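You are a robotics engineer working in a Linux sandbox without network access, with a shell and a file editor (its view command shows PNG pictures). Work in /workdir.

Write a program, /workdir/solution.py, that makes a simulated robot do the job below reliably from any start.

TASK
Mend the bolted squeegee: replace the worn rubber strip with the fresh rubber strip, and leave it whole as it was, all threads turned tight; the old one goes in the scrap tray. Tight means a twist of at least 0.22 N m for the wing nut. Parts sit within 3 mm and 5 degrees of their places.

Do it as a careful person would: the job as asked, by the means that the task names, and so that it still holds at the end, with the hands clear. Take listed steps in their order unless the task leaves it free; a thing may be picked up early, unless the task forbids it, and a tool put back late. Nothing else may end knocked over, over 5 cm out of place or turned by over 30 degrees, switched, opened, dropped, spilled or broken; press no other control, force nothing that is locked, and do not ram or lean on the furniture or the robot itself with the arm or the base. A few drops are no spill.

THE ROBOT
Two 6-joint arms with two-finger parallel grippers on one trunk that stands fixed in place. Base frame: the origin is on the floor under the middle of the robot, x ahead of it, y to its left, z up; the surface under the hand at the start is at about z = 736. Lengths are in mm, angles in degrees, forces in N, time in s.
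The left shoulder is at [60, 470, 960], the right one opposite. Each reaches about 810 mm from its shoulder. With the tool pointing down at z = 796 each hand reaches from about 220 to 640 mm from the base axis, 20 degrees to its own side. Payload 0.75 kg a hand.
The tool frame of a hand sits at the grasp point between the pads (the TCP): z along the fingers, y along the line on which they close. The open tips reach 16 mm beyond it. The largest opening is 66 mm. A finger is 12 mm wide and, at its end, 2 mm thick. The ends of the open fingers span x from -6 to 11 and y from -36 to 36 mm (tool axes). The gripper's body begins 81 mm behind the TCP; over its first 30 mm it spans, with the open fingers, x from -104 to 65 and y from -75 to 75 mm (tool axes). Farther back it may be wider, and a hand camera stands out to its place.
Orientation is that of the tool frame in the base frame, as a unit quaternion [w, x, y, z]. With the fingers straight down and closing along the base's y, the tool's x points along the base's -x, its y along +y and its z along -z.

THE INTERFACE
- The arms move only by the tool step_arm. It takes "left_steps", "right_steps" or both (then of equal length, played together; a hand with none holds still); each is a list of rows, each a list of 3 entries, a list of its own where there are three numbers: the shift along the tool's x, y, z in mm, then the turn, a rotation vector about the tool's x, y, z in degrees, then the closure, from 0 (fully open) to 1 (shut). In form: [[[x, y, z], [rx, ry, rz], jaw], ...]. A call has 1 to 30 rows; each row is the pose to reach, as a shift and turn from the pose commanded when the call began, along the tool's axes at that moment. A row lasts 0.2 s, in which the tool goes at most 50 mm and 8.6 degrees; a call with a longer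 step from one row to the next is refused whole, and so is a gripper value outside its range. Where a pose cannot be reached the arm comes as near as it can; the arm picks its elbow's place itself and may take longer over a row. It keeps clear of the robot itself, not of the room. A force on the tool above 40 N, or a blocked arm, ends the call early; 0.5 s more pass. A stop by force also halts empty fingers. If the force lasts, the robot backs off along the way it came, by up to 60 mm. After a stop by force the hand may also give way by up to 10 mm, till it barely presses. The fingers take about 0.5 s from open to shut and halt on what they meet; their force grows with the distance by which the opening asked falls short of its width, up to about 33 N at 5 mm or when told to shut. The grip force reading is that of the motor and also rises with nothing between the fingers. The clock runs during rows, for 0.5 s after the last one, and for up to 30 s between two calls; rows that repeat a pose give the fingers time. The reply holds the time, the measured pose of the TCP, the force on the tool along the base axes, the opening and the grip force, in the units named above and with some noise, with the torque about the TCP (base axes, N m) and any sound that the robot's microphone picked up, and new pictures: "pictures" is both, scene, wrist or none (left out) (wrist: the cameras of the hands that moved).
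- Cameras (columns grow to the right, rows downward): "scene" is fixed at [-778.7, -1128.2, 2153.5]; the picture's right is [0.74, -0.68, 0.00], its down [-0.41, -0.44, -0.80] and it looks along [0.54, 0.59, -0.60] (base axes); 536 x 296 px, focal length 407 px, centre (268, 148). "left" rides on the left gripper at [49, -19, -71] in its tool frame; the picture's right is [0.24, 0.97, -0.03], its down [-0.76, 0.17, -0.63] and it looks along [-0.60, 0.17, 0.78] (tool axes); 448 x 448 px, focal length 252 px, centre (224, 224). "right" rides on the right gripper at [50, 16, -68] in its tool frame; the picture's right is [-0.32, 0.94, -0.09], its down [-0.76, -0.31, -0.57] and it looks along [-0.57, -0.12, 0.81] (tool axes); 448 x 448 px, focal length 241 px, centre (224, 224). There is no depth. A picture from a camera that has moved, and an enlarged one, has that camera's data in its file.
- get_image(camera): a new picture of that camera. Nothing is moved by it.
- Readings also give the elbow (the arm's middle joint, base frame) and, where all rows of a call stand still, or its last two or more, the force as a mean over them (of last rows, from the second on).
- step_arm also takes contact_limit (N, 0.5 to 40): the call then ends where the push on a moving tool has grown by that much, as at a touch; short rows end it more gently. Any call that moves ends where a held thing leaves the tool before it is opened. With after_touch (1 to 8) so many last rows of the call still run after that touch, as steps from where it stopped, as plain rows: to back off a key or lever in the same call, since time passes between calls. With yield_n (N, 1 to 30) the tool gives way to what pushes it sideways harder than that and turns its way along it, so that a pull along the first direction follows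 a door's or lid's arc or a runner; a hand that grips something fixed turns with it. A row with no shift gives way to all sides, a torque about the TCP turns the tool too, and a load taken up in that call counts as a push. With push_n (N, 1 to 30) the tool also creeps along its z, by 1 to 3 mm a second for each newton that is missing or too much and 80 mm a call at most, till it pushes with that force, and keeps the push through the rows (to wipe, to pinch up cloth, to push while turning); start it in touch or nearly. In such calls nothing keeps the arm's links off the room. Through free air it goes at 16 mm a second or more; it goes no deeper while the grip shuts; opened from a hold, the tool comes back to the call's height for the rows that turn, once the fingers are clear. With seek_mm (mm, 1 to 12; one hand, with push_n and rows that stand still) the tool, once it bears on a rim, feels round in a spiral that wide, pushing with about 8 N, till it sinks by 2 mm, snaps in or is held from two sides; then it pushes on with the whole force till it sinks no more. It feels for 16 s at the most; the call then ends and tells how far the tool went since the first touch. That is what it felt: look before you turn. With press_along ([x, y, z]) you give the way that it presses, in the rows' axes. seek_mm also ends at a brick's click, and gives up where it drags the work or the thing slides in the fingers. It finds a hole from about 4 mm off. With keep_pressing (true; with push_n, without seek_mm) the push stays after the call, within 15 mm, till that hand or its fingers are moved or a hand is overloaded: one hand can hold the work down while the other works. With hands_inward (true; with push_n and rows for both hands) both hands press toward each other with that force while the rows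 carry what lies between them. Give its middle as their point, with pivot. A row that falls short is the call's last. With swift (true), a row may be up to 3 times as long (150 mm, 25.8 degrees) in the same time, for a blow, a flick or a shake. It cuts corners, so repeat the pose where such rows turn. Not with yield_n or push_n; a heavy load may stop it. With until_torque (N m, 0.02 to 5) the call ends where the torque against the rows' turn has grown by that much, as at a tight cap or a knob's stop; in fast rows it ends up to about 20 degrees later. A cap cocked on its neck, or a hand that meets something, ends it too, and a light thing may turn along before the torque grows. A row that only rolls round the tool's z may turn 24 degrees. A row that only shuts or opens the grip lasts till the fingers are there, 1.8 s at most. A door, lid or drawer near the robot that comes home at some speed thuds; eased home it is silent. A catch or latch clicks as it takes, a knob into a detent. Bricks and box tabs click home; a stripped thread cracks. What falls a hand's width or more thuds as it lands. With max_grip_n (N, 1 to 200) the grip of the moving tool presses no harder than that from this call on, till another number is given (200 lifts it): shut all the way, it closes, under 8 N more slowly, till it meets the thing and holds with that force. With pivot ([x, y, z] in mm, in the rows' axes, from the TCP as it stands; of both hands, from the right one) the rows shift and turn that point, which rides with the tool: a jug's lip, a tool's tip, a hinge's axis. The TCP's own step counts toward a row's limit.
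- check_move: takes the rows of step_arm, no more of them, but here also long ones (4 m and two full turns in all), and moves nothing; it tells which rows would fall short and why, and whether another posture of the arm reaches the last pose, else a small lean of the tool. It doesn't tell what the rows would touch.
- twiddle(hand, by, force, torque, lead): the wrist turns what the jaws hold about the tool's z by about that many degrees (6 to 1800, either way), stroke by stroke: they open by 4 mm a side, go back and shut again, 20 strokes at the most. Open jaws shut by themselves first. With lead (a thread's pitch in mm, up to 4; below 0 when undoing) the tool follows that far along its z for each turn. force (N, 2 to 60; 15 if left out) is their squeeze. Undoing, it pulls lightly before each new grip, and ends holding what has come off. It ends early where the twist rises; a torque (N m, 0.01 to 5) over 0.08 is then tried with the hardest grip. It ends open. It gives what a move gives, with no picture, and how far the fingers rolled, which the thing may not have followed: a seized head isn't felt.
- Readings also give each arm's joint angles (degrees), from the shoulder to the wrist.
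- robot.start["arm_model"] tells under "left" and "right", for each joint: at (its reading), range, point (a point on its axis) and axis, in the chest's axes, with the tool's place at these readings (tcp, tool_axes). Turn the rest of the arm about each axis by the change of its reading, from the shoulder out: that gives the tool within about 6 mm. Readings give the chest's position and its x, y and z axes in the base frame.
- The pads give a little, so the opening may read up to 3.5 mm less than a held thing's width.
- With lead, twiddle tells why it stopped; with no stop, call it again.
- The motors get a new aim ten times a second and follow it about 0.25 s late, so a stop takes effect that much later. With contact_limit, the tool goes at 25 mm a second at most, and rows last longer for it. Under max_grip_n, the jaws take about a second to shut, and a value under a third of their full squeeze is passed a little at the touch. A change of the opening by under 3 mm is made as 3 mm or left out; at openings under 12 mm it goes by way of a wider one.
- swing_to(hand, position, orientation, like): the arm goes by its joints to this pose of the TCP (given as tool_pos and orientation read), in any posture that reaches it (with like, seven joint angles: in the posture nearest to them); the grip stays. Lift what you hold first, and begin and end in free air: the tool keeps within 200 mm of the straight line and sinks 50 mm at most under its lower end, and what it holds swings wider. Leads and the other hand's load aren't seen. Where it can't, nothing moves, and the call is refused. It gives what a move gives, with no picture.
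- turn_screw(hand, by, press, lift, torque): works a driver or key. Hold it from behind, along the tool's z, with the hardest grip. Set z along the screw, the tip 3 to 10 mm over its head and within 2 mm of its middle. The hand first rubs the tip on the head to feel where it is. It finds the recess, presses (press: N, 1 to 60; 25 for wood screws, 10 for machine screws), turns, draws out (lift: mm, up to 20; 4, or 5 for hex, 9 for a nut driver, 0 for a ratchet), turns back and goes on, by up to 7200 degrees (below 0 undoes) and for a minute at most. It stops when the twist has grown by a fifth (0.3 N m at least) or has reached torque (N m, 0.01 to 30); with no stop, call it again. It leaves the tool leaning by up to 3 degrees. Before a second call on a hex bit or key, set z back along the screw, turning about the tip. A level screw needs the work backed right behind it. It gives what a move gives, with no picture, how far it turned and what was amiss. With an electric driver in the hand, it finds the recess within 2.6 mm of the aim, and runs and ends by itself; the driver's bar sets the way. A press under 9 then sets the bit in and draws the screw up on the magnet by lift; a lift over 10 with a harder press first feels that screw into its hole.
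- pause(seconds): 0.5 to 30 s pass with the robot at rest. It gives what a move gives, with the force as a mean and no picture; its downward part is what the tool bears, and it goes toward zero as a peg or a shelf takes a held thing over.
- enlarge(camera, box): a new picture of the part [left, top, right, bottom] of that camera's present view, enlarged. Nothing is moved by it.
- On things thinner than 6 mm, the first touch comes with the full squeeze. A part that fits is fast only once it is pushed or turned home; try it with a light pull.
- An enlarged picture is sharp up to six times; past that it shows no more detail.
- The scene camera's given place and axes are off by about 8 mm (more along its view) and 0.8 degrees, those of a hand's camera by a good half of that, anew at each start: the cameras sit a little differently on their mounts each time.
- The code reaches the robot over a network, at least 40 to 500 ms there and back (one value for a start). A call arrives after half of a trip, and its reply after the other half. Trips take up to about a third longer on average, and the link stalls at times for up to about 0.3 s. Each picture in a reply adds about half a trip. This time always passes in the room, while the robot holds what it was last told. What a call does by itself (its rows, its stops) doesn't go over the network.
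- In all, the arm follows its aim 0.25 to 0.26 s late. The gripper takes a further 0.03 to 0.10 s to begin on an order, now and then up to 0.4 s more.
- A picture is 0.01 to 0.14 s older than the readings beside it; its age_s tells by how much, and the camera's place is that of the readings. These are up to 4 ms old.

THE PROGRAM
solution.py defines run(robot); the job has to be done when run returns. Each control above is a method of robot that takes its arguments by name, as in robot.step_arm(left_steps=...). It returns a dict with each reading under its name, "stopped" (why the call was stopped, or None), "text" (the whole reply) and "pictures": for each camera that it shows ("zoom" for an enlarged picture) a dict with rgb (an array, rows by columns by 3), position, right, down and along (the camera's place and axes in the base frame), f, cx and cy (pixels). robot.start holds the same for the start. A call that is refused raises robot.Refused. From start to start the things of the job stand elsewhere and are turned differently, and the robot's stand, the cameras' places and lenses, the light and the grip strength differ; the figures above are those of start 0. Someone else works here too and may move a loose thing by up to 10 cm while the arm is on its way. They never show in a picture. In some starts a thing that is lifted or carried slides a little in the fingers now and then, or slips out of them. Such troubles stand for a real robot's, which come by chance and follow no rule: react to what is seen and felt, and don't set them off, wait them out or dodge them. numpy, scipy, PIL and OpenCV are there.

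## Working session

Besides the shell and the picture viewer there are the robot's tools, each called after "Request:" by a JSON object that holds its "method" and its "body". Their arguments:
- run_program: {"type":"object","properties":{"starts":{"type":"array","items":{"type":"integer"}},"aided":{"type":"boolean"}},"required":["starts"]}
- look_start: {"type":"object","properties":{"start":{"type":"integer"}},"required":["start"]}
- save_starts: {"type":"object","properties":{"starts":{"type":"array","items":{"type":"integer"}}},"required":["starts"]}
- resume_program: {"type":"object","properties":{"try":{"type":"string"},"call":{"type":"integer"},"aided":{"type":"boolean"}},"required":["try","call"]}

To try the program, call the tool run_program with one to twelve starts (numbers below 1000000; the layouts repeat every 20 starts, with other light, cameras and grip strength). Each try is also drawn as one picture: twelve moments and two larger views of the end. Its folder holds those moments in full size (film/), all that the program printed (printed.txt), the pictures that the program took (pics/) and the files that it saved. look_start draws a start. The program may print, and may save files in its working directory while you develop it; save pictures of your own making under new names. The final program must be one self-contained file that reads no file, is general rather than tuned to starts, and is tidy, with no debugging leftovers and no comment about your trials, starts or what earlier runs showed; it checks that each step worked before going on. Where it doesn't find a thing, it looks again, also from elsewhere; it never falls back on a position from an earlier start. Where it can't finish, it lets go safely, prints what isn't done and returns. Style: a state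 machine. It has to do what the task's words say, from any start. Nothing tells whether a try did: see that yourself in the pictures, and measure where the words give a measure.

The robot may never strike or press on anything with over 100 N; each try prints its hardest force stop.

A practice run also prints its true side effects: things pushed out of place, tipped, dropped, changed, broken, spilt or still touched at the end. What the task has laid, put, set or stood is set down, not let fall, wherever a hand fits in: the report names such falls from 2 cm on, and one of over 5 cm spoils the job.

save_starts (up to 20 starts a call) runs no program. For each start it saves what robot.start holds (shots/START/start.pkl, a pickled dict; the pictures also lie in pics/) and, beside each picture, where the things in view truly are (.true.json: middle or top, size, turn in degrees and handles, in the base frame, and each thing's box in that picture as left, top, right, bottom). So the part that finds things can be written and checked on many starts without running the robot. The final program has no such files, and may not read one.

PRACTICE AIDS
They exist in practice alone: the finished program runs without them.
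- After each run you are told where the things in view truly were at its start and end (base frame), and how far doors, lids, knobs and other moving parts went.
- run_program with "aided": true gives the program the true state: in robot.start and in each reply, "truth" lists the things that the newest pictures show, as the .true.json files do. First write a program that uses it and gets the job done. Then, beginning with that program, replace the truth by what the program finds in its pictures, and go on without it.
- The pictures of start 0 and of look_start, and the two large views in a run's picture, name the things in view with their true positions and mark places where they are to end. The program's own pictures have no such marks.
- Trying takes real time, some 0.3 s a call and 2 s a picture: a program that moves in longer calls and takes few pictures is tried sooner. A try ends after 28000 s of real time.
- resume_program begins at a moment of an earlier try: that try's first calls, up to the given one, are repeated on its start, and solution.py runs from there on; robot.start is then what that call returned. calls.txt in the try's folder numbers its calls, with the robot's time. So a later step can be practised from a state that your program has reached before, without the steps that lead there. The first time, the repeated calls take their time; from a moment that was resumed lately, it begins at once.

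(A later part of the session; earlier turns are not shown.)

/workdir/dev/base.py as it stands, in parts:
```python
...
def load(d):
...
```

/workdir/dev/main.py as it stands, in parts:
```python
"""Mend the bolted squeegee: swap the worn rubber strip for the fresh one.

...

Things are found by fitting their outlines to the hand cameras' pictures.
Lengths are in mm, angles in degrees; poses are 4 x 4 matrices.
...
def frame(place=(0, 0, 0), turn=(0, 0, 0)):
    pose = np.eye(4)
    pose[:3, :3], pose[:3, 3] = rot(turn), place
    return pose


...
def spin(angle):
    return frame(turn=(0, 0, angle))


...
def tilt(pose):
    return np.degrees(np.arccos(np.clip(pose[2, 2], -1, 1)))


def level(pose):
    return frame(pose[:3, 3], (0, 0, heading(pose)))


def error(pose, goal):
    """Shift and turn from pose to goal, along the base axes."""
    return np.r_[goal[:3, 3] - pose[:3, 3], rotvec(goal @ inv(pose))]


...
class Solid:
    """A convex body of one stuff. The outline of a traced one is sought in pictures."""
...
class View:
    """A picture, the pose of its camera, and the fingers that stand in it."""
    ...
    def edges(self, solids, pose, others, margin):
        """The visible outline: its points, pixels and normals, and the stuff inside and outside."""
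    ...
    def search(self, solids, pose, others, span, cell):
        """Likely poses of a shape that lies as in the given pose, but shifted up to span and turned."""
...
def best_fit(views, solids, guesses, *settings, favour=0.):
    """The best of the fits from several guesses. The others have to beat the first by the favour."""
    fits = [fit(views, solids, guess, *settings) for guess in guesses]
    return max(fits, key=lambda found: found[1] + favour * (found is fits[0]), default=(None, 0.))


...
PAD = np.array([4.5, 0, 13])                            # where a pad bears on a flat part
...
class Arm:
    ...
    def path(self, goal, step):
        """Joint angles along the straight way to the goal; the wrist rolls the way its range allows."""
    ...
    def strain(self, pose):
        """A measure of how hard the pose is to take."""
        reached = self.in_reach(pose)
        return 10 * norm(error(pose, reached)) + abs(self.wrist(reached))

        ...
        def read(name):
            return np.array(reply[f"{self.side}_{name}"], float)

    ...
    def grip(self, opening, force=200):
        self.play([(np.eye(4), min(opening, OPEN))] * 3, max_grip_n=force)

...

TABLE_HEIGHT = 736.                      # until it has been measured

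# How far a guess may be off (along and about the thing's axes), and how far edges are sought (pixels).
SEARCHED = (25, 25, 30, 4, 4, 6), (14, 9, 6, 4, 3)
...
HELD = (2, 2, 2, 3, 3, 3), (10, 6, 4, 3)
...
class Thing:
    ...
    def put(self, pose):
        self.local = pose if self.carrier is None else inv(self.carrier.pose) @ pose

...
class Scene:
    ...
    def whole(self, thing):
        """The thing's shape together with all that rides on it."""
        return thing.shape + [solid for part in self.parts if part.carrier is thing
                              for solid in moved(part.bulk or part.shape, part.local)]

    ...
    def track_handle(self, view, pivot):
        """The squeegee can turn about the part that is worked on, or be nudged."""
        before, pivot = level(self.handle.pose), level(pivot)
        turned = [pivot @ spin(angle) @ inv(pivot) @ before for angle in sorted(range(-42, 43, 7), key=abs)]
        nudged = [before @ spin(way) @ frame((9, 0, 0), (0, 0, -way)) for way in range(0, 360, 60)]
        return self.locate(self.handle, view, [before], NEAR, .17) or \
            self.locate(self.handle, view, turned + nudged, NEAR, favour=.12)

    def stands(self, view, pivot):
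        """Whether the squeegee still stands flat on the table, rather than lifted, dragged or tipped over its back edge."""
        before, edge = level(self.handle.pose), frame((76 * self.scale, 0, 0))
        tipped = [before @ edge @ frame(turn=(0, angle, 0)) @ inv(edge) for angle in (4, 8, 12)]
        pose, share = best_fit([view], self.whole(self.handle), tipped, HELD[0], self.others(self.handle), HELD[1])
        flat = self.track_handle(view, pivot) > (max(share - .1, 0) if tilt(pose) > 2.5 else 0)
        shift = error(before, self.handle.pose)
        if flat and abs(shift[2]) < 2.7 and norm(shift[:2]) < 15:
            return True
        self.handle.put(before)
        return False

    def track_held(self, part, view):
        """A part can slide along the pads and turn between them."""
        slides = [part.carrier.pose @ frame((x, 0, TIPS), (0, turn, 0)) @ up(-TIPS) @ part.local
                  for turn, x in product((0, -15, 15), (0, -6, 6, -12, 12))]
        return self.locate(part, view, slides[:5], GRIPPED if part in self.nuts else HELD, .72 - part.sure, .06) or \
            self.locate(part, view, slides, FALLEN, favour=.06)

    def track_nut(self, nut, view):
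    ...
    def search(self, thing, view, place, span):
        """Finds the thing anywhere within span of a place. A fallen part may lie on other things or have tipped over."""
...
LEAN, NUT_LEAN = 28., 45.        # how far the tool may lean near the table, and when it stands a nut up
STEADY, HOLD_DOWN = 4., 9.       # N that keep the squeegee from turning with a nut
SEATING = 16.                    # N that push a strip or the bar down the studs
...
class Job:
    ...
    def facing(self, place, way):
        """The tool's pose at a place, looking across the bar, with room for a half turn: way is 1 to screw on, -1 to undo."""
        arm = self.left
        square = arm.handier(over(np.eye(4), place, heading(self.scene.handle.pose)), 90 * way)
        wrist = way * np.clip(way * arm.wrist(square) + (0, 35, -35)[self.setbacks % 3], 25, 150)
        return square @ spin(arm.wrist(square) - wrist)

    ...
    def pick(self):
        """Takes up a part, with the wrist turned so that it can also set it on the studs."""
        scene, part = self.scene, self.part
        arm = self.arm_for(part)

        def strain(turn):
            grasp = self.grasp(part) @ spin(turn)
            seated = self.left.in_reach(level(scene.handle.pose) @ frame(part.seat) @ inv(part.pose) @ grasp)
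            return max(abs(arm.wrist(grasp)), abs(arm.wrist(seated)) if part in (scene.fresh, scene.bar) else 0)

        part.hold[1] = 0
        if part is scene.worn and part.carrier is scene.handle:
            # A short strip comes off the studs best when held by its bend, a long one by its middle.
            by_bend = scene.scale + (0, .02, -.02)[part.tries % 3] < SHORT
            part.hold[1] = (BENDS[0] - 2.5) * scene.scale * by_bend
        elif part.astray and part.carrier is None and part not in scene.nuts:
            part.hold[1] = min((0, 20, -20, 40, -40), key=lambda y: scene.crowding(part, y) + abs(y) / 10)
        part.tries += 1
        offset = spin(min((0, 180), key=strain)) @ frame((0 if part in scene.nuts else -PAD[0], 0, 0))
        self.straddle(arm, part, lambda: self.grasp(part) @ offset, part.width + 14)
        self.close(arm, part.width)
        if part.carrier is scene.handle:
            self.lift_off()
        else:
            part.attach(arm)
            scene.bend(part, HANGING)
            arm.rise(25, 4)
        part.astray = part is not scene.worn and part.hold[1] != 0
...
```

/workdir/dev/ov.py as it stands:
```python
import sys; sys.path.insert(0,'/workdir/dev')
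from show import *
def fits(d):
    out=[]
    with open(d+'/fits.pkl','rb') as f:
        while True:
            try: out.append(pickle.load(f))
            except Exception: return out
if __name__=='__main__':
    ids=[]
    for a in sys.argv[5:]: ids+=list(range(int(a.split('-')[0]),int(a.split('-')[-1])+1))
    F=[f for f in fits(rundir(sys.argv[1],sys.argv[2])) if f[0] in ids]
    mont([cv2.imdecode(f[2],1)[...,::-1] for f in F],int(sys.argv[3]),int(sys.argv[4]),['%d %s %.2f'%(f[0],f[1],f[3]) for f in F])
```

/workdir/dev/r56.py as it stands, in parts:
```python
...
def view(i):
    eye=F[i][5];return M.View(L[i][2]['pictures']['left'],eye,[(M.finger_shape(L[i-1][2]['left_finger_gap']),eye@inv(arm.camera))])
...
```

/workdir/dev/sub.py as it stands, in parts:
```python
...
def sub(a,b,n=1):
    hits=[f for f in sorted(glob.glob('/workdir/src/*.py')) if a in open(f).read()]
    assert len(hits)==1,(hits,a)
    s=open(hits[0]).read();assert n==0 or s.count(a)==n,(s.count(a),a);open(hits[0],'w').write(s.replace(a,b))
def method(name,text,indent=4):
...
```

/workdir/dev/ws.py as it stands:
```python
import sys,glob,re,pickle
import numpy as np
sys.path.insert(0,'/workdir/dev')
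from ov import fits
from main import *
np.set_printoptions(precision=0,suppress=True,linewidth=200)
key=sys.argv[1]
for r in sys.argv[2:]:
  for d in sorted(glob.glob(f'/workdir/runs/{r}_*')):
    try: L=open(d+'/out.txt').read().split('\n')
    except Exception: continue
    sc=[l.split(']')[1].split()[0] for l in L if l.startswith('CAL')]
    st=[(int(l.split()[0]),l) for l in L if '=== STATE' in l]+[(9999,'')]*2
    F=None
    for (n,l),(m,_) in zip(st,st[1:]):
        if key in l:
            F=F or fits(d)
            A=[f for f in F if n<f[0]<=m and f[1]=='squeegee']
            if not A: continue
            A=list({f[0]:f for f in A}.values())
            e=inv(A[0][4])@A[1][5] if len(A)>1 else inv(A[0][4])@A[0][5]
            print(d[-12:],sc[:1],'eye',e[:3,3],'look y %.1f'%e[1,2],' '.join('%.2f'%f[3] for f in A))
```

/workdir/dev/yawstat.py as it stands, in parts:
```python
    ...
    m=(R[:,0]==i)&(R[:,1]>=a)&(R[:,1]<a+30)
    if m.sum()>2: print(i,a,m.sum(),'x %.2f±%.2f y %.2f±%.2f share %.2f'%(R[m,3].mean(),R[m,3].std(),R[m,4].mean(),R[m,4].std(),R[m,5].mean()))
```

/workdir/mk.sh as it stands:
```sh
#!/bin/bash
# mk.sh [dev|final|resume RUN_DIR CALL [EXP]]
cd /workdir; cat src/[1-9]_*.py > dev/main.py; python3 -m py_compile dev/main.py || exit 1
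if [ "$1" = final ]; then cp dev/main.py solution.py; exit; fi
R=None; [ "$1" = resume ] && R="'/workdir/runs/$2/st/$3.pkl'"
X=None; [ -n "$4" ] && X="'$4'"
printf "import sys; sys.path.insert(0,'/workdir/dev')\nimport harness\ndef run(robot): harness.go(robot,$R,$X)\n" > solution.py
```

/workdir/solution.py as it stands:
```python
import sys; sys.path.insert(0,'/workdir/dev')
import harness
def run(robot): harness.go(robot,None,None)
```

View /workdir/pics/m.png

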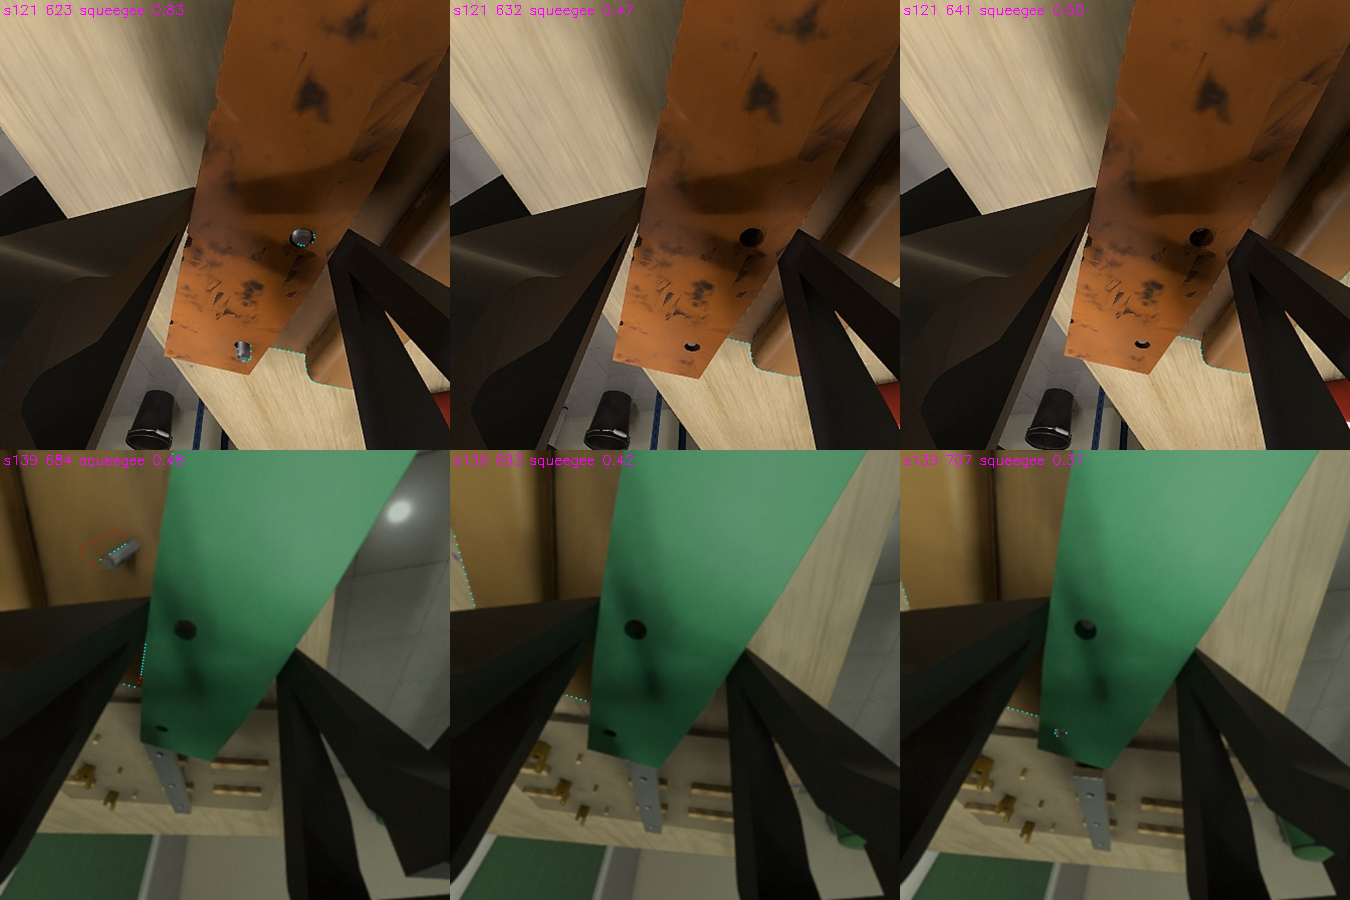

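```bash
cd /workdir && cat dev/sub.py && cat > dev/sc.py <<'E'
import sys,glob,re,pickle
import numpy as np
sys.path.insert(0,'/workdir/dev')
from ov import fits
from base import load
import main as M
from main import *
np.set_printoptions(precision=1,suppress=True,linewidth=200)
for d in sys.argv[1:]:
    d='/workdir/runs/'+d
    F=fits(d);G=load(d);seen=set()
    for f in F:
        if f[1]=='squeegee' and f[3]<.6 and len(f[6])==1 and f[0] not in seen and f[0]>50:
            seen.add(f[0])
            B=[[([Solid(*x) for x in so],T) for so,T in b] for b in f[9]]
            P=G[f[0]][2]['pictures'];v=M.View(P.get('left') or P['zoom'],f[5],B[2]);g=f[6][0]
            n=len(v.edges(B[0][0][0],g,B[1],3)[0]);n6=len(v.edges(B[0][0][0],g,B[1],6)[0])
            t=[x for x in G[f[0]][2].get('truth',[]) if x['name'].startswith('bo')]
            print(d[-3:],f[0],'n',n,n6,'share %.2f'%f[3],'need %.2f'%(.55*min(n/32,1)),'need6 %.2f'%(.55*min(n6/32,1)),error(g,f[4]),t and (round(t[0]['centre'][2]),t[0].get('tilt')))
E
python3 dev/sc.py 056_start121 058_start139 061_start206 061_start226 056_start126
```

```text
import glob
def sub(a,b,n=1):
    hits=[f for f in sorted(glob.glob('/workdir/src/*.py')) if a in open(f).read()]
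    assert len(hits)==1,(hits,a)
    s=open(hits[0]).read();assert n==0 or s.count(a)==n,(s.count(a),a);open(hits[0],'w').write(s.replace(a,b))
def method(name,text,indent=4):
    import re
    pat=re.compile(r'^'+' '*indent+r'def '+name+r'\(.*?(?=^ {0,%d}[^\s]|\Z)'%indent,re.S|re.M)
    hits=[f for f in sorted(glob.glob('/workdir/src/*.py')) if pat.search(open(f).read())]
    assert len(hits)==1,(hits,name)
    s=open(hits[0]).read();assert len(pat.findall(s))==1,name
    old=pat.search(s).group(0);tail=old[len(old.rstrip('\n')):]
    open(hits[0],'w').write(pat.sub(lambda m:(text.strip('\n')+tail) if text.strip() else '',s))
121 626 n 19 19 share 0.45 need 0.33 need6 0.33 [-0.5 -0.4  0.3 -0.  -0.  -1.2] (751, 0)
121 632 n 18 17 share 0.47 need 0.31 need6 0.29 [-1.8  1.  -0.9  0.1  0.  -2.5] (751, 0)
121 636 n 21 21 share 0.53 need 0.36 need6 0.36 [-0.5  0.4 -0.5  0.  -0.  -1.9] (751, 0)
121 641 n 19 18 share 0.50 need 0.33 need6 0.31 [-1.   0.8 -1.   0.   0.1  0.8] (751, 0)
121 672 n 21 20 share 0.53 need 0.36 need6 0.34 [ 0.9 -0.4  0.   0.   0.   1.9] (751, 0)
121 676 n 22 21 share 0.58 need 0.38 need6 0.36 [ 0.6 -0.8  0.4 -0.   0.   1.8] (751, 0)
121 678 n 18 17 share 0.47 need 0.31 need6 0.29 [-1.8  1.2 -1.1  0.1  0.  -2.5] (751, 0)
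121 682 n 21 21 share 0.53 need 0.36 need6 0.36 [-1.1  0.7 -0.7  0.1  0.  -1.7] (751, 0)
121 686 n 27 26 share 0.47 need 0.46 need6 0.45 [ 0.3 -0.   0.2  0.  -0.  -0.1] (751, 0)
121 689 n 22 21 share 0.55 need 0.38 need6 0.36 [ 0.4 -1.2  0.6 -0.1  0.   1. ] (751, 0)
121 691 n 19 19 share 0.53 need 0.33 need6 0.33 [-1.9  0.5 -0.8  0.   0.1  0. ] (751, 0)
121 724 n 22 21 share 0.53 need 0.38 need6 0.36 [ 1.9 -0.9  0.6  0.  -0.   1.6] (751, 0)
121 728 n 28 27 share 0.55 need 0.48 need6 0.46 [ 1.5 -1.9  0.8 -0.   0.1  2.5] (751, 0)
121 730 n 18 17 share 0.50 need 0.31 need6 0.29 [-1.4  1.1 -0.9  0.1  0.  -1.6] (751, 0)
121 737 n 21 21 share 0.55 need 0.36 need6 0.36 [ 1.9 -1.2  1.   0.  -0.1 -1.4] (751, 0)
121 739 n 21 21 share 0.55 need 0.36 need6 0.36 [-0.3 -0.  -0.2 -0.   0.   0.7] (751, 0)
121 744 n 24 24 share 0.55 need 0.41 need6 0.41 [-0.2 -0.  -0.1  0.   0.  -0.1] (751, 0)
121 797 n 22 22 share 0.58 need 0.38 need6 0.38 [ 0.1  0.1 -0.2  0.   0.   0.1] (751, 0)
121 799 n 18 18 share 0.53 need 0.31 need6 0.31 [ 0.  -0.1 -0.   0.   0.  -0.1] (751, 0)
121 936 n 289 280 share 0.32 need 0.55 need6 0.55 [-3.7  2.1  0.1 -0.2 -0.1 -0.7] (751, 0)
121 1110 n 143 130 share 0.42 need 0.55 need6 0.55 [ 0.4 -1.   0.1  0.1 -0.1  0.4] (751, 0)
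121 1299 n 161 157 share 0.52 need 0.55 need6 0.55 [-0.1  0.1 -1.9  0.2  0.1 -0.2] (751, 0)
139 684 n 26 25 share 0.26 need 0.45 need6 0.43 [-0.5 -0.9 -0.9 -0.1  0.   0.1] (762, 0)
139 693 n 18 18 share 0.42 need 0.31 need6 0.31 [ 0.6 -0.4  0.2 -0.  -0.   0.4] (762, 0)
139 703 n 14 14 share 0.34 need 0.24 need6 0.24 [-0.2 -0.5 -0.6 -0.   0.1 -1.7] (762, 0)
139 707 n 16 15 share 0.37 need 0.28 need6 0.26 [ 0.1 -0.5 -0.1 -0.   0.  -0.2] (762, 0)
139 711 n 17 17 share 0.34 need 0.29 need6 0.29 [ 0.3 -1.1 -0.2 -0.1  0.1 -1.4] (762, 0)
139 715 n 13 13 share 0.29 need 0.22 need6 0.22 [-0.2 -0.8 -0.4 -0.1  0.1 -1.1] (762, 0)
139 1000 n 155 139 share 0.59 need 0.55 need6 0.55 [-1.   0.2 -0.2 -0.1 -0.1 -0.1] (762, 0)
139 1026 n 133 127 share 0.59 need 0.55 need6 0.55 [ 0.2 -0.9 -0.1  0.  -0.1  0.1] (762, 0)
139 1034 n 134 129 share 0.57 need 0.55 need6 0.55 [-1.1 -0.6 -0.   0.1 -0.1 -0.2] (762, 0)
139 1057 n 135 127 share 0.60 need 0.55 need6 0.55 [-1.1 -0.5  0.3  0.1 -0.2 -0.1] (762, 0)
139 1091 n 132 125 share 0.58 need 0.55 need6 0.55 [-1.5 -0.4  0.1  0.1 -0.1 -0.7] (762, 0)
139 1093 n 157 135 share 0.60 need 0.55 need6 0.55 [ 1.2 -1.2 -1.2 -0.  -0.1  1. ] (762, 0)
206 482 n 112 110 share 0.59 need 0.55 need6 0.55 [ 1.2 -0.6 -0.3  0.  -0.   0.2] (750, 0)
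206 513 n 21 21 share 0.47 need 0.36 need6 0.36 [ 2.  -1.6  0.7  0.1 -0.   1.2] (750, 0)
206 517 n 21 21 share 0.58 need 0.36 need6 0.36 [ 2.  -2.5  0.6  0.1 -0.   1.3] (750, 0)
206 519 n 19 19 share 0.21 need 0.33 need6 0.33 [ 0.3  0.2 -0.1 -0.   0.  -1.5] (750, 0)
206 523 n 26 26 share 0.24 need 0.45 need6 0.45 [ 0.4 -0.8 -0.3 -0.   0.1  0.1] (750, 0)
206 526 n 25 25 share 0.34 need 0.43 need6 0.43 [-0.7  0.8  0.1 -0.  -0.  -1.2] (750, 0)
206 529 n 26 26 share 0.37 need 0.45 need6 0.45 [ 2.1 -1.5  0.   0.   0.  -1.6] (750, 0)
206 553 n 22 22 share 0.53 need 0.38 need6 0.38 [ 0.8 -0.   1.2  0.1 -0.1  1.4] (750, 0)
206 557 n 21 21 share 0.42 need 0.36 need6 0.36 [ 1.5  0.1  0.7  0.  -0.   0.1] (750, 0)
206 561 n 24 24 share 0.47 need 0.41 need6 0.41 [-0.4  0.3  1.2  0.1 -0.1  1.6] (750, 0)
206 565 n 23 23 share 0.47 need 0.40 need6 0.40 [ 0.8  0.8  1.1  0.  -0.1  0.3] (750, 0)
226 509 n 26 26 share 0.55 need 0.45 need6 0.45 [ 0.5 -1.1  1.1  0.1 -0.1  0.8] (750, 0)
226 511 n 21 21 share 0.47 need 0.36 need6 0.36 [-2.4  2.2 -0.9  0.1  0.   0.1] (750, 0)
226 514 n 27 26 share 0.58 need 0.46 need6 0.45 [ 2.3 -2.8  1.3 -0.1 -0.   1.5] (750, 0)
226 518 n 29 28 share 0.58 need 0.50 need6 0.48 [ 1.4 -2.3  0.4 -0.  -0.   0.2] (750, 0)
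226 522 n 28 27 share 0.55 need 0.48 need6 0.46 [ 0.8  0.1 -0.6 -0.   0.  -0.2] (750, 0)
226 525 n 27 27 share 0.50 need 0.46 need6 0.46 [ 1.8 -2.5  1.  -0.1  0.   1.9] (750, 0)
226 529 n 26 26 share 0.53 need 0.45 need6 0.45 [ 1.9 -2.5  1.  -0.  -0.   0.1] (750, 0)
126 509 n 21 21 share 0.55 need 0.36 need6 0.36 [-0.8  1.7 -0.4  0.  -0.  -2.1] (750, 0)
126 512 n 23 23 share 0.58 need 0.40 need6 0.40 [ 0.9 -0.2  0.4 -0.  -0.   1.5] (750, 0)
126 514 n 23 23 share 0.58 need 0.40 need6 0.40 [ 0.5  0.2  0.2  0.  -0.   0. ] (750, 0)
126 518 n 22 22 share 0.58 need 0.38 need6 0.38 [-0.7  1.2 -0.3  0.  -0.  -0.9] (750, 0)
126 1260 n 120 107 share 0.34 need 0.55 need6 0.55 [-0.2 -2.2 -0.6  0.   0.   0.1] (750, 0)
```

```bash
cd /workdir && cat > dev/p1.py <<'E'
import sys; sys.path.insert(0,'/workdir/dev')
from sub import *
method('stands','''
    def stands(self, view, pivot):
        """Whether the squeegee still stands flat on the table, rather than lifted, dragged or tipped over its back edge.

        A view in which the held part hides nearly all of its outline does not count against it.
        """
        before, edge = level(self.handle.pose), frame((76 * self.scale, 0, 0))
        shape, others = self.whole(self.handle), self.others(self.handle)
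        if len(view.edges(shape, before, others, 3)[0]) < SCANT:
            return True
        tipped = [before @ edge @ frame(turn=(0, angle, 0)) @ inv(edge) for angle in (4, 8, 12)]
        pose, share = best_fit([view], shape, tipped, HELD[0], others, HELD[1])
        flat = self.track_handle(view, pivot) > (max(share - .1, 0) if tilt(pose) > 2.5 else 0)
        shift = error(before, self.handle.pose)
        if flat and abs(shift[2]) < 2.7 and norm(shift[:2]) < 15:
            return True
        self.handle.put(before)
        return False
''')
sub('''TABLE_HEIGHT = 736.                      # until it has been measured
''','''TABLE_HEIGHT = 736.                      # until it has been measured
SCANT = 30                               # points of an outline that are too few to judge by
''')
sub('''        """Takes up a part, with the wrist turned so that it can also set it on the studs."""
''','''        """Takes up a part, with the wrist turned so that it can also set it on the studs.

        Where the wrist allows, a strip is taken the way round in which the camera sees past it to the squeegee's grip.
        """
''')
sub('''        offset = spin(min((0, 180), key=strain)) @ frame((0 if part in scene.nuts else -PAD[0], 0, 0))
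''','''        over_studs = part is scene.fresh or part is scene.worn and part.carrier is scene.handle
        turn = 180 if over_studs and strain(180) < WRIST_RANGE else min((0, 180), key=strain)
        offset = spin(turn) @ frame((0 if part in scene.nuts else -PAD[0], 0, 0))
''')
sub('''[self.setbacks % 3], 25, 150)''','''[self.setbacks % 3], 25, WRIST_RANGE)''')
sub('''STEADY, HOLD_DOWN = 4., 9. ''','''WRIST_RANGE = 150.               # how far the last joint is turned at work
STEADY, HOLD_DOWN = 4., 9. ''')
E
python3 dev/p1.py && ./mk.sh dev && cat > dev/q5.py <<'E'
import sys,glob,re
for r in sys.argv[1:]:
  for d in sorted(glob.glob(f'/workdir/runs/{r}_*')):
    try: L=open(d+'/out.txt').read().split('\n')
    except Exception: continue
    out=[];cur=None
    for l in L:
        if '=== STATE' in l:
            if cur and last: out.append(cur+' '+last)
            cur=next((k for k in('pick worn','pick fresh','fit_on fresh') if k in l),None);last=None
        m=re.search(r' l move \[ *(\S+) +(\S+).*q5 (\S+)',l)
        if m: last='(%.0f,%.0f) %s'%(float(m[1]),float(m[2]),m[3])
    print(d[-8:],int(d.split('start')[1])%20,' | '.join(out))
E
python3 dev/q5.py 056 058 061
```

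```text
start103 3 pick worn (292,125) -12 | pick fresh (360,421) -78 | fit_on fresh (337,113) -16
start111 11 pick worn (324,105) -16 | pick fresh (419,408) -83 | fit_on fresh (369,91) -17
start113 13 pick worn (352,92) -14 | pick fresh (414,408) -76 | fit_on fresh (382,106) -16
start114 14 pick worn (270,200) -27 | pick fresh (258,459) -76 | fit_on fresh (312,178) -28
start117 17 pick worn (283,73) -14 | pick fresh (313,384) -72 | fit_on fresh (318,87) -18
start120 0 pick worn (325,175) -50 | pick fresh (339,451) -93 | fit_on fresh (362,171) -56
start121 1 pick worn (384,66) -75 | pick worn (384,68) -75 | pick worn (353,91) -74 | pick fresh (395,335) -73 | fit_on fresh (385,68) -74
start122 2 pick worn (344,100) -44 | pick fresh (398,339) -72 | fit_on fresh (380,97) -48
start124 4 pick worn (290,156) -37 | pick fresh (413,377) -84 | fit_on fresh (330,129) -38
start126 6 pick worn (390,180) 69 | pick fresh (396,328) -75 | fit_on fresh (383,129) -103
start127 7 pick worn (264,117) -43 | pick fresh (357,427) -87 | fit_on fresh (299,113) -48
start128 8 pick worn (358,106) -75 | pick fresh (404,346) -72 | fit_on fresh (374,59) -70
start111 11 pick worn (330,100) -17 | pick fresh (420,408) -82 | fit_on fresh (374,88) -19
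start122 2 pick worn (343,90) -42 | pick fresh (398,339) -72 | fit_on fresh (377,87) -43
start129 9 pick worn (281,113) -24 | pick fresh (273,431) -71 | fit_on fresh (315,116) -27
start130 10 pick worn (318,136) -69 | pick fresh (320,370) -67 | fit_on fresh (349,120) -70
start131 11 pick worn (332,97) -16 | pick fresh (419,408) -83 | fit_on fresh (378,83) -19
start132 12 pick worn (341,151) -41 | pick fresh (388,479) -95 | fit_on fresh (378,150) -47
start133 13 pick worn (353,94) -16 | pick fresh (414,407) -76 | fit_on fresh (384,108) -17
start135 15 pick worn (313,176) -37 | pick fresh (339,446) -82 | fit_on fresh (354,152) -36
start136 16 pick worn (279,221) -19 | pick fresh (333,527) -98 | fit_on fresh (313,236) -24
start138 18 pick worn (369,143) -71 | pick fresh (381,417) -82 | fit_on fresh (400,130) -72
start139 19 pick worn (329,315) -85 | pick fresh (345,562) 66 | fit_on fresh (363,308) 91
start145 5 pick worn (306,181) -25 | pick fresh (291,449) -84 | fit_on fresh (340,192) -30
start206 6 pick worn (412,147) 74 | pick worn (411,149) 74
start214 14 pick worn (275,195) -28 | pick fresh (259,459) -76 | fit_on fresh (316,172) -30
start226 6 pick worn (402,153) 77
```

```bash
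cd /workdir && echo 6 > dev/limit && cat dev/inject && cat solution.py
```

```text
['stop']
import sys; sys.path.insert(0,'/workdir/dev')
import harness
def run(robot): harness.go(robot,None,None)
```

Request:
{"method": "run_program", "body": {"starts": [206,226,139,121,201,119], "aided": true}}

```text
start 206: the program ran to its end; ended at 1087 s after 637 calls; force stops 0; side effects: none; picture: runs/062_start206/film.png
truly, at the start (base frame, mm): bolted squeegee middle [410.0, 94.0, 750.0], turned -143.0 degrees; fresh rubber strip middle [405.0, 332.0, 752.0], turned -93.0 degrees; clamp bar middle [394.0, 116.0, 755.0], turned -143.0 degrees; wing nut middle [446.0, 155.0, 770.0], turned 104.0 degrees; wing nut middle [394.0, 116.0, 769.0], turned -64.0 degrees; wing nut middle [342.0, 77.0, 768.0], turned -143.0 degrees; worn rubber strip middle [387.0, 125.0, 747.0], turned -143.0 degrees; scrap top [443.0, -276.0, 735.0], turned -105.0 degrees; scrap tray middle [443.0, -276.0, 746.0], turned -105.0 degrees; squeegee parts board middle [502.0, 327.0, 741.0], turned -93.0 degrees
truly, at the end (base frame, mm): bolted squeegee middle [413.0, 103.0, 750.0], turned -145.0 degrees; fresh rubber strip middle [390.0, 136.0, 747.0], turned -145.0 degrees; clamp bar middle [398.0, 126.0, 755.0], turned -145.0 degrees; wing nut middle [569.0, 400.0, 751.0], turned -92.0 degrees; worn rubber strip middle [439.0, -278.0, 739.0], turned 75.0 degrees; squeegee parts board middle [502.0, 327.0, 741.0], turned -93.0 degrees; scrap tray middle [444.0, -275.0, 746.0], turned -105.0 degrees; leaflet middle [767.0, 33.0, 864.0], turned -93.0 degrees
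SystemError: stop

start 226: the program ran to its end; ended at 1198 s after 646 calls; force stops 0; side effects: none; picture: runs/062_start226/film.png
truly, at the start (base frame, mm): bolted squeegee middle [410.0, 94.0, 750.0], turned -143.0 degrees; fresh rubber strip middle [405.0, 332.0, 752.0], turned -93.0 degrees; clamp bar middle [394.0, 116.0, 755.0], turned -143.0 degrees; wing nut middle [446.0, 155.0, 770.0], turned 104.0 degrees; wing nut middle [394.0, 116.0, 769.0], turned -64.0 degrees; wing nut middle [342.0, 77.0, 768.0], turned -143.0 degrees; worn rubber strip middle [387.0, 125.0, 747.0], turned -143.0 degrees; scrap top [443.0, -276.0, 735.0], turned -105.0 degrees; squeegee parts board middle [502.0, 327.0, 741.0], turned -93.0 degrees; scrap tray middle [443.0, -276.0, 746.0], turned -105.0 degrees
truly, at the end (base frame, mm): bolted squeegee middle [411.0, 100.0, 750.0], turned -144.0 degrees; fresh rubber strip middle [389.0, 132.0, 747.0], turned -145.0 degrees; clamp bar middle [395.0, 123.0, 755.0], turned -144.0 degrees; wing nut middle [575.0, 398.0, 751.0], turned 86.0 degrees; wing nut middle [570.0, 324.0, 751.0], turned 87.0 degrees; wing nut middle [565.0, 249.0, 751.0], turned 86.0 degrees; worn rubber strip middle [442.0, -279.0, 739.0], turned 75.0 degrees; scrap top [450.0, -276.0, 735.0], turned -105.0 degrees; squeegee parts board middle [502.0, 327.0, 741.0], turned -93.0 degrees; scrap tray middle [450.0, -276.0, 746.0], turned -105.0 degrees; leaflet middle [767.0, 33.0, 864.0], turned -93.0 degrees
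SystemError: stop

start 139: the program ran to its end; ended at 1384 s after 784 calls; force stops 0; side effects: none; picture: runs/062_start139/film.png
truly, at the start (base frame, mm): bolted squeegee middle [400.0, 274.0, 762.0], turned -117.0 degrees; fresh rubber strip middle [345.0, 548.0, 764.0], turned -99.0 degrees; clamp bar middle [371.0, 288.0, 767.0], turned -117.0 degrees; wing nut middle [405.0, 355.0, 784.0], turned 30.0 degrees; wing nut middle [371.0, 288.0, 783.0], turned -117.0 degrees; wing nut middle [338.0, 222.0, 783.0], turned -117.0 degrees; worn rubber strip middle [360.0, 294.0, 758.0], turned -117.0 degrees; scrap top [463.0, -79.0, 745.0], turned -108.0 degrees; scrap tray middle [463.0, -79.0, 755.0], turned -108.0 degrees; squeegee parts board middle [456.0, 531.0, 751.0], turned -99.0 degrees
truly, at the end (base frame, mm): bolted squeegee middle [395.0, 275.0, 762.0], turned -115.0 degrees; fresh rubber strip middle [355.0, 295.0, 758.0], turned -116.0 degrees; clamp bar middle [367.0, 289.0, 767.0], turned -116.0 degrees; wing nut middle [542.0, 603.0, 764.0], turned -99.0 degrees; wing nut middle [530.0, 521.0, 764.0], turned 83.0 degrees; wing nut middle [520.0, 435.0, 764.0], turned 82.0 degrees; worn rubber strip middle [464.0, -79.0, 749.0], turned 72.0 degrees; scrap top [467.0, -78.0, 745.0], turned -108.0 degrees; scrap tray middle [467.0, -78.0, 755.0], turned -108.0 degrees; squeegee parts board middle [456.0, 531.0, 751.0], turned -99.0 degrees; leaflet middle [766.0, 273.0, 873.0], turned -85.0 degrees
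SystemError: stop

start 121: the program ran to its end; ended at 1239 s after 764 calls; force stops 0; side effects: none; picture: runs/062_start121/film.png
truly, at the start (base frame, mm): bolted squeegee middle [430.0, 34.0, 751.0], turned -126.0 degrees; fresh rubber strip middle [395.0, 336.0, 753.0], turned -94.0 degrees; clamp bar middle [405.0, 53.0, 756.0], turned -126.0 degrees; wing nut middle [448.0, 112.0, 772.0], turned 67.0 degrees; wing nut middle [405.0, 53.0, 772.0], turned -126.0 degrees; wing nut middle [361.0, -7.0, 772.0], turned -7.0 degrees; worn rubber strip middle [394.0, 60.0, 747.0], turned -126.0 degrees; scrap top [469.0, -267.0, 734.0], turned -84.0 degrees; squeegee parts board middle [505.0, 328.0, 741.0], turned -94.0 degrees; scrap tray middle [469.0, -267.0, 745.0], turned -84.0 degrees; leaflet middle [781.0, 76.0, 863.0], turned -93.0 degrees
truly, at the end (base frame, mm): bolted squeegee middle [420.0, 46.0, 751.0], turned -128.0 degrees; fresh rubber strip middle [385.0, 74.0, 747.0], turned -128.0 degrees; clamp bar middle [395.0, 66.0, 756.0], turned -128.0 degrees; wing nut middle [584.0, 407.0, 753.0], turned 86.0 degrees; wing nut middle [579.0, 324.0, 753.0], turned -94.0 degrees; wing nut middle [573.0, 239.0, 753.0], turned -94.0 degrees; worn rubber strip middle [469.0, -267.0, 739.0], turned 96.0 degrees; scrap top [469.0, -267.0, 734.0], turned -84.0 degrees; scrap tray middle [469.0, -267.0, 745.0], turned -84.0 degrees; squeegee parts board middle [505.0, 328.0, 741.0], turned -94.0 degrees; leaflet middle [781.0, 76.0, 863.0], turned -93.0 degrees
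SystemError: stop

start 201: the program ran to its end; ended at 1146 s after 735 calls; force stops 0; side effects: none; picture: runs/062_start201/film.png
truly, at the start (base frame, mm): bolted squeegee middle [430.0, 34.0, 751.0], turned -126.0 degrees; fresh rubber strip middle [395.0, 336.0, 753.0], turned -94.0 degrees; clamp bar middle [405.0, 53.0, 756.0], turned -126.0 degrees; wing nut middle [448.0, 112.0, 772.0], turned 67.0 degrees; wing nut middle [405.0, 53.0, 772.0], turned -126.0 degrees; wing nut middle [361.0, -7.0, 772.0], turned -7.0 degrees; worn rubber strip middle [394.0, 60.0, 747.0], turned -126.0 degrees; scrap top [469.0, -267.0, 734.0], turned -84.0 degrees; scrap tray middle [469.0, -267.0, 745.0], turned -84.0 degrees; squeegee parts board middle [505.0, 328.0, 741.0], turned -94.0 degrees
truly, at the end (base frame, mm): bolted squeegee middle [424.0, 45.0, 751.0], turned -127.0 degrees; fresh rubber strip middle [388.0, 73.0, 747.0], turned -127.0 degrees; clamp bar middle [399.0, 64.0, 756.0], turned -127.0 degrees; wing nut middle [586.0, 406.0, 753.0], turned 86.0 degrees; wing nut middle [580.0, 322.0, 753.0], turned -94.0 degrees; wing nut middle [572.0, 238.0, 753.0], turned 87.0 degrees; worn rubber strip middle [463.0, -268.0, 739.0], turned 95.0 degrees; scrap tray middle [466.0, -267.0, 745.0], turned -83.0 degrees; squeegee parts board middle [505.0, 328.0, 741.0], turned -94.0 degrees; leaflet middle [781.0, 76.0, 863.0], turned -93.0 degrees
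SystemError: stop

start 119: the program ran to its end; ended at 1226 s after 768 calls; force stops 0; side effects: none; picture: runs/062_start119/film.png
truly, at the start (base frame, mm): bolted squeegee middle [400.0, 274.0, 762.0], turned -117.0 degrees; fresh rubber strip middle [345.0, 548.0, 764.0], turned -99.0 degrees; clamp bar middle [371.0, 288.0, 767.0], turned -117.0 degrees; wing nut middle [405.0, 355.0, 784.0], turned 30.0 degrees; wing nut middle [371.0, 288.0, 783.0], turned -117.0 degrees; wing nut middle [338.0, 222.0, 783.0], turned -117.0 degrees; worn rubber strip middle [360.0, 294.0, 758.0], turned -117.0 degrees; scrap top [463.0, -79.0, 745.0], turned -108.0 degrees; scrap tray middle [463.0, -79.0, 755.0], turned -108.0 degrees; squeegee parts board middle [456.0, 531.0, 751.0], turned -99.0 degrees
truly, at the end (base frame, mm): bolted squeegee middle [395.0, 275.0, 762.0], turned -116.0 degrees; fresh rubber strip middle [355.0, 294.0, 758.0], turned -116.0 degrees; clamp bar middle [366.0, 289.0, 767.0], turned -116.0 degrees; wing nut middle [545.0, 605.0, 764.0], turned 81.0 degrees; wing nut middle [532.0, 521.0, 764.0], turned -98.0 degrees; wing nut middle [516.0, 436.0, 764.0], turned -98.0 degrees; worn rubber strip middle [463.0, -81.0, 749.0], turned 72.0 degrees; scrap top [466.0, -79.0, 745.0], turned -108.0 degrees; scrap tray middle [466.0, -79.0, 755.0], turned -108.0 degrees; squeegee parts board middle [456.0, 531.0, 751.0], turned -99.0 degrees; leaflet middle [766.0, 273.0, 873.0], turned -85.0 degrees
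SystemError: stop
```

```bash
cd /workdir && python3 dev/q5.py 062; python3 dev/ws.py "pick worn" 062; python3 dev/ws.py "fit_on fresh" 062; python3 dev/ws.py "pick clamp" 062; grep -c SETBACK runs/062_*/out.txt
```

```text
start119 19 pick worn (331,312) -85 | pick fresh (347,553) -112 | fit_on fresh (364,296) -83
start121 1 pick worn (359,89) -77 | pick fresh (393,335) -73 | fit_on fresh (387,66) -76
start139 19 pick worn (328,313) -83 | pick fresh (346,554) -112 | fit_on fresh (360,299) -83
start201 1 pick worn (360,91) -76 | pick fresh (396,333) -72 | fit_on fresh (389,67) -77
start206 6 pick worn (387,172) -111 | pick fresh (396,328) -75 | fit_on fresh (382,129) -103
start226 6 pick worn (382,173) -109 | pick fresh (397,326) -74 | fit_on fresh (377,128) -102
062_start119 ['1.075'] eye [-30.  42. 102.] look y -0.6 0.91 0.85 0.85 0.76 0.78 0.79 0.79 0.82 0.79 0.87
062_start121 ['1.052'] eye [-33.  45.  95.] look y -0.5 0.91 0.91 0.79 0.73 0.84 0.85
062_start139 ['1.071'] eye [-23.  44.  91.] look y -0.6 0.81 0.80 0.81 0.83 0.80 0.82 0.79 0.74 0.82 0.84 0.84
062_start201 ['1.05'] eye [-20.  42.  94.] look y -0.5 0.91 0.87 0.81 0.85 0.82 0.85 0.82 0.85 0.86 0.86 0.86
062_start206 ['0.931'] eye [-34.  71.  89.] look y -0.6 0.83 0.76 0.90 0.88 0.88 0.82 0.88 0.87 0.82 0.81
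062_start226 ['0.933'] eye [-23.  72.  92.] look y -0.6 0.92 0.90 0.86 0.86 0.87 0.87 0.88 0.87 0.83 0.88
062_start119 ['1.075'] eye [-28.  42. 141.] look y -0.6 0.81 0.79 0.76 0.84
062_start121 ['1.052'] eye [-33.  45. 135.] look y -0.5 0.82 0.61 0.53 0.86
062_start139 ['1.071'] eye [-22.  44. 128.] look y -0.6 0.75 0.82 0.82 0.84
062_start201 ['1.05'] eye [-18.  40. 132.] look y -0.5 0.71 0.85 0.84 0.82
062_start206 ['0.931'] eye [-30.  39. 127.] look y -0.6 0.80 0.85 0.84 0.84
062_start226 ['0.933'] eye [-25.  43. 127.] look y -0.6 0.88 0.85 0.85 0.81
062_start119 ['1.075'] eye [-17.  43. 111.] look y -0.6 0.94 0.94 0.86 0.83
062_start121 ['1.052'] eye [-21.  46. 105.] look y -0.5 0.94 0.94 0.88 0.87
062_start139 ['1.071'] eye [-11.  44. 100.] look y -0.6 0.91 0.86 0.84 0.72
062_start201 ['1.05'] eye [ -7.  42. 103.] look y -0.5 0.94 0.95 0.85 0.82
062_start206 ['0.931'] eye [ 20. -40.  99.] look y 0.6 0.74 0.75 0.83 0.73
062_start226 ['0.933'] eye [ 11. -45. 101.] look y 0.6 0.92 0.90 0.73 0.79
runs/062_start119/out.txt:0
runs/062_start121/out.txt:0
runs/062_start139/out.txt:0
runs/062_start201/out.txt:0
runs/062_start206/out.txt:0
runs/062_start226/out.txt:0
```

```bash
cd /workdir && ./mk.sh final && cp solution.py dev/final_063.py && rm -rf dev/src_063 && cp -r src dev/src_063 && python3 -m pyflakes solution.py; grep -n "open(\|truth\|pickle\|import " solution.py; awk 'length>130' solution.py | wc -l; sed -n '/^# -* job/,/^class Job/p' solution.py; sed -n '/def stroke/,/def wrench/p' solution.py
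```

```text
10:from contextlib import suppress
11:from itertools import product
13:import cv2
14:import numpy as np
15:from numpy.linalg import inv, norm
16:from scipy.ndimage import gaussian_filter1d
17:from scipy.optimize import least_squares
18:from scipy.spatial import ConvexHull
19:from scipy.spatial.transform import Rotation
2
# --------------------------------------------------------------------- job

CRUISE = 100.                    # height of a travelling TCP over the table
ASIDE = -36.                     # shift at which a held part leaves the squeegee in view
LEAN, NUT_LEAN = 28., 45.        # how far the tool may lean near the table, and when it stands a nut up
WRIST_RANGE = 150.               # how far the last joint is turned at work
STEADY, HOLD_DOWN = 4., 9.       # N that keep the squeegee from turning with a nut
SEATING = 16.                    # N that push a strip or the bar down the studs
SNUG, TIGHT = .06, .4            # N m; the latter with a margin over the .22 asked for
WING_SLACK = 33.                 # turn from square at which fingers on a nut's hub meet a wing
LADEN = 5.                       # sag of an arm that bears the squeegee
BINDING = 16.                    # droop of a strip's end that is caught on its stud
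STRAY = 25., 15.                 # shift and turn at which the squeegee is put back
REAIM = (0, 0), (0, .7), (0, -.7), (.7, 0), (-.7, 0)      # shifts of the aim after each miss of the studs
SETBACKS = 30                    # how many are borne before giving up

# Places over a thing, each with a yaw, from which it is surveyed.
HANDLE_STATIONS = ((10, 0, 150), 0), ((0, -60, 100), 0), ((0, -30, 100), -70), ((0, 60, 100), -70), ((0, 60, 100), 20)
STRIP_STATIONS = ((0, 0, 110), 0), ((-12, 40, 70), -80)
TRAY_STATIONS = ((-40, 0, 170), 0), ((-40, 0, 100), 0), ((0, 60, 120), -80), ((0, -60, 120), 80), ((0, -30, 90), 90)


class Job:
    def stroke(self, way, wrist):
        """Takes the nut by its wing tips and turns it to half a turn from the given wrist angle. Tells whether it is snug.

        The squeegee creeps toward the axis of each stroke, so that is set a little toward its home.
        """
        arm, nut = self.left, self.part
        homeward = (apply(self.home, nut.seat) - nut.pose[:3, 3]) * (1, 1, 0)
        grasp = frame(homeward / max(8, norm(homeward))) @ self.grasp(nut)
        phase = heading(inv(arm.pose) @ grasp)
        arm.settle(grasp @ spin(-phase), across=1., height=1.8, lean=1.5, yaw=5.)
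        lead_in = way * ((way * phase + 15) % 180 - 15)
        if abs(lead_in) > 3:
            arm.roll(lead_in)
        self.close(arm, nut.width)
        arm.press(STEADY)
        snug = arm.roll(arm.angles[5] - wrist + 180 * way, until_torque=SNUG)
        arm.press(0)
        return snug

    def swing_back(self, wrist):
        """Opens, turns back and gives the nut's height over its seat."""
        arm, nut = self.left, self.part
        arm.grip(nut.width + 12)
        arm.roll(arm.angles[5] - wrist)
        self.observe(nut, arm)
        return nut.local[2, 3] - nut.seat[2]
    def wrench(self, way, twist):
python3.13: No module named pyflakes
```

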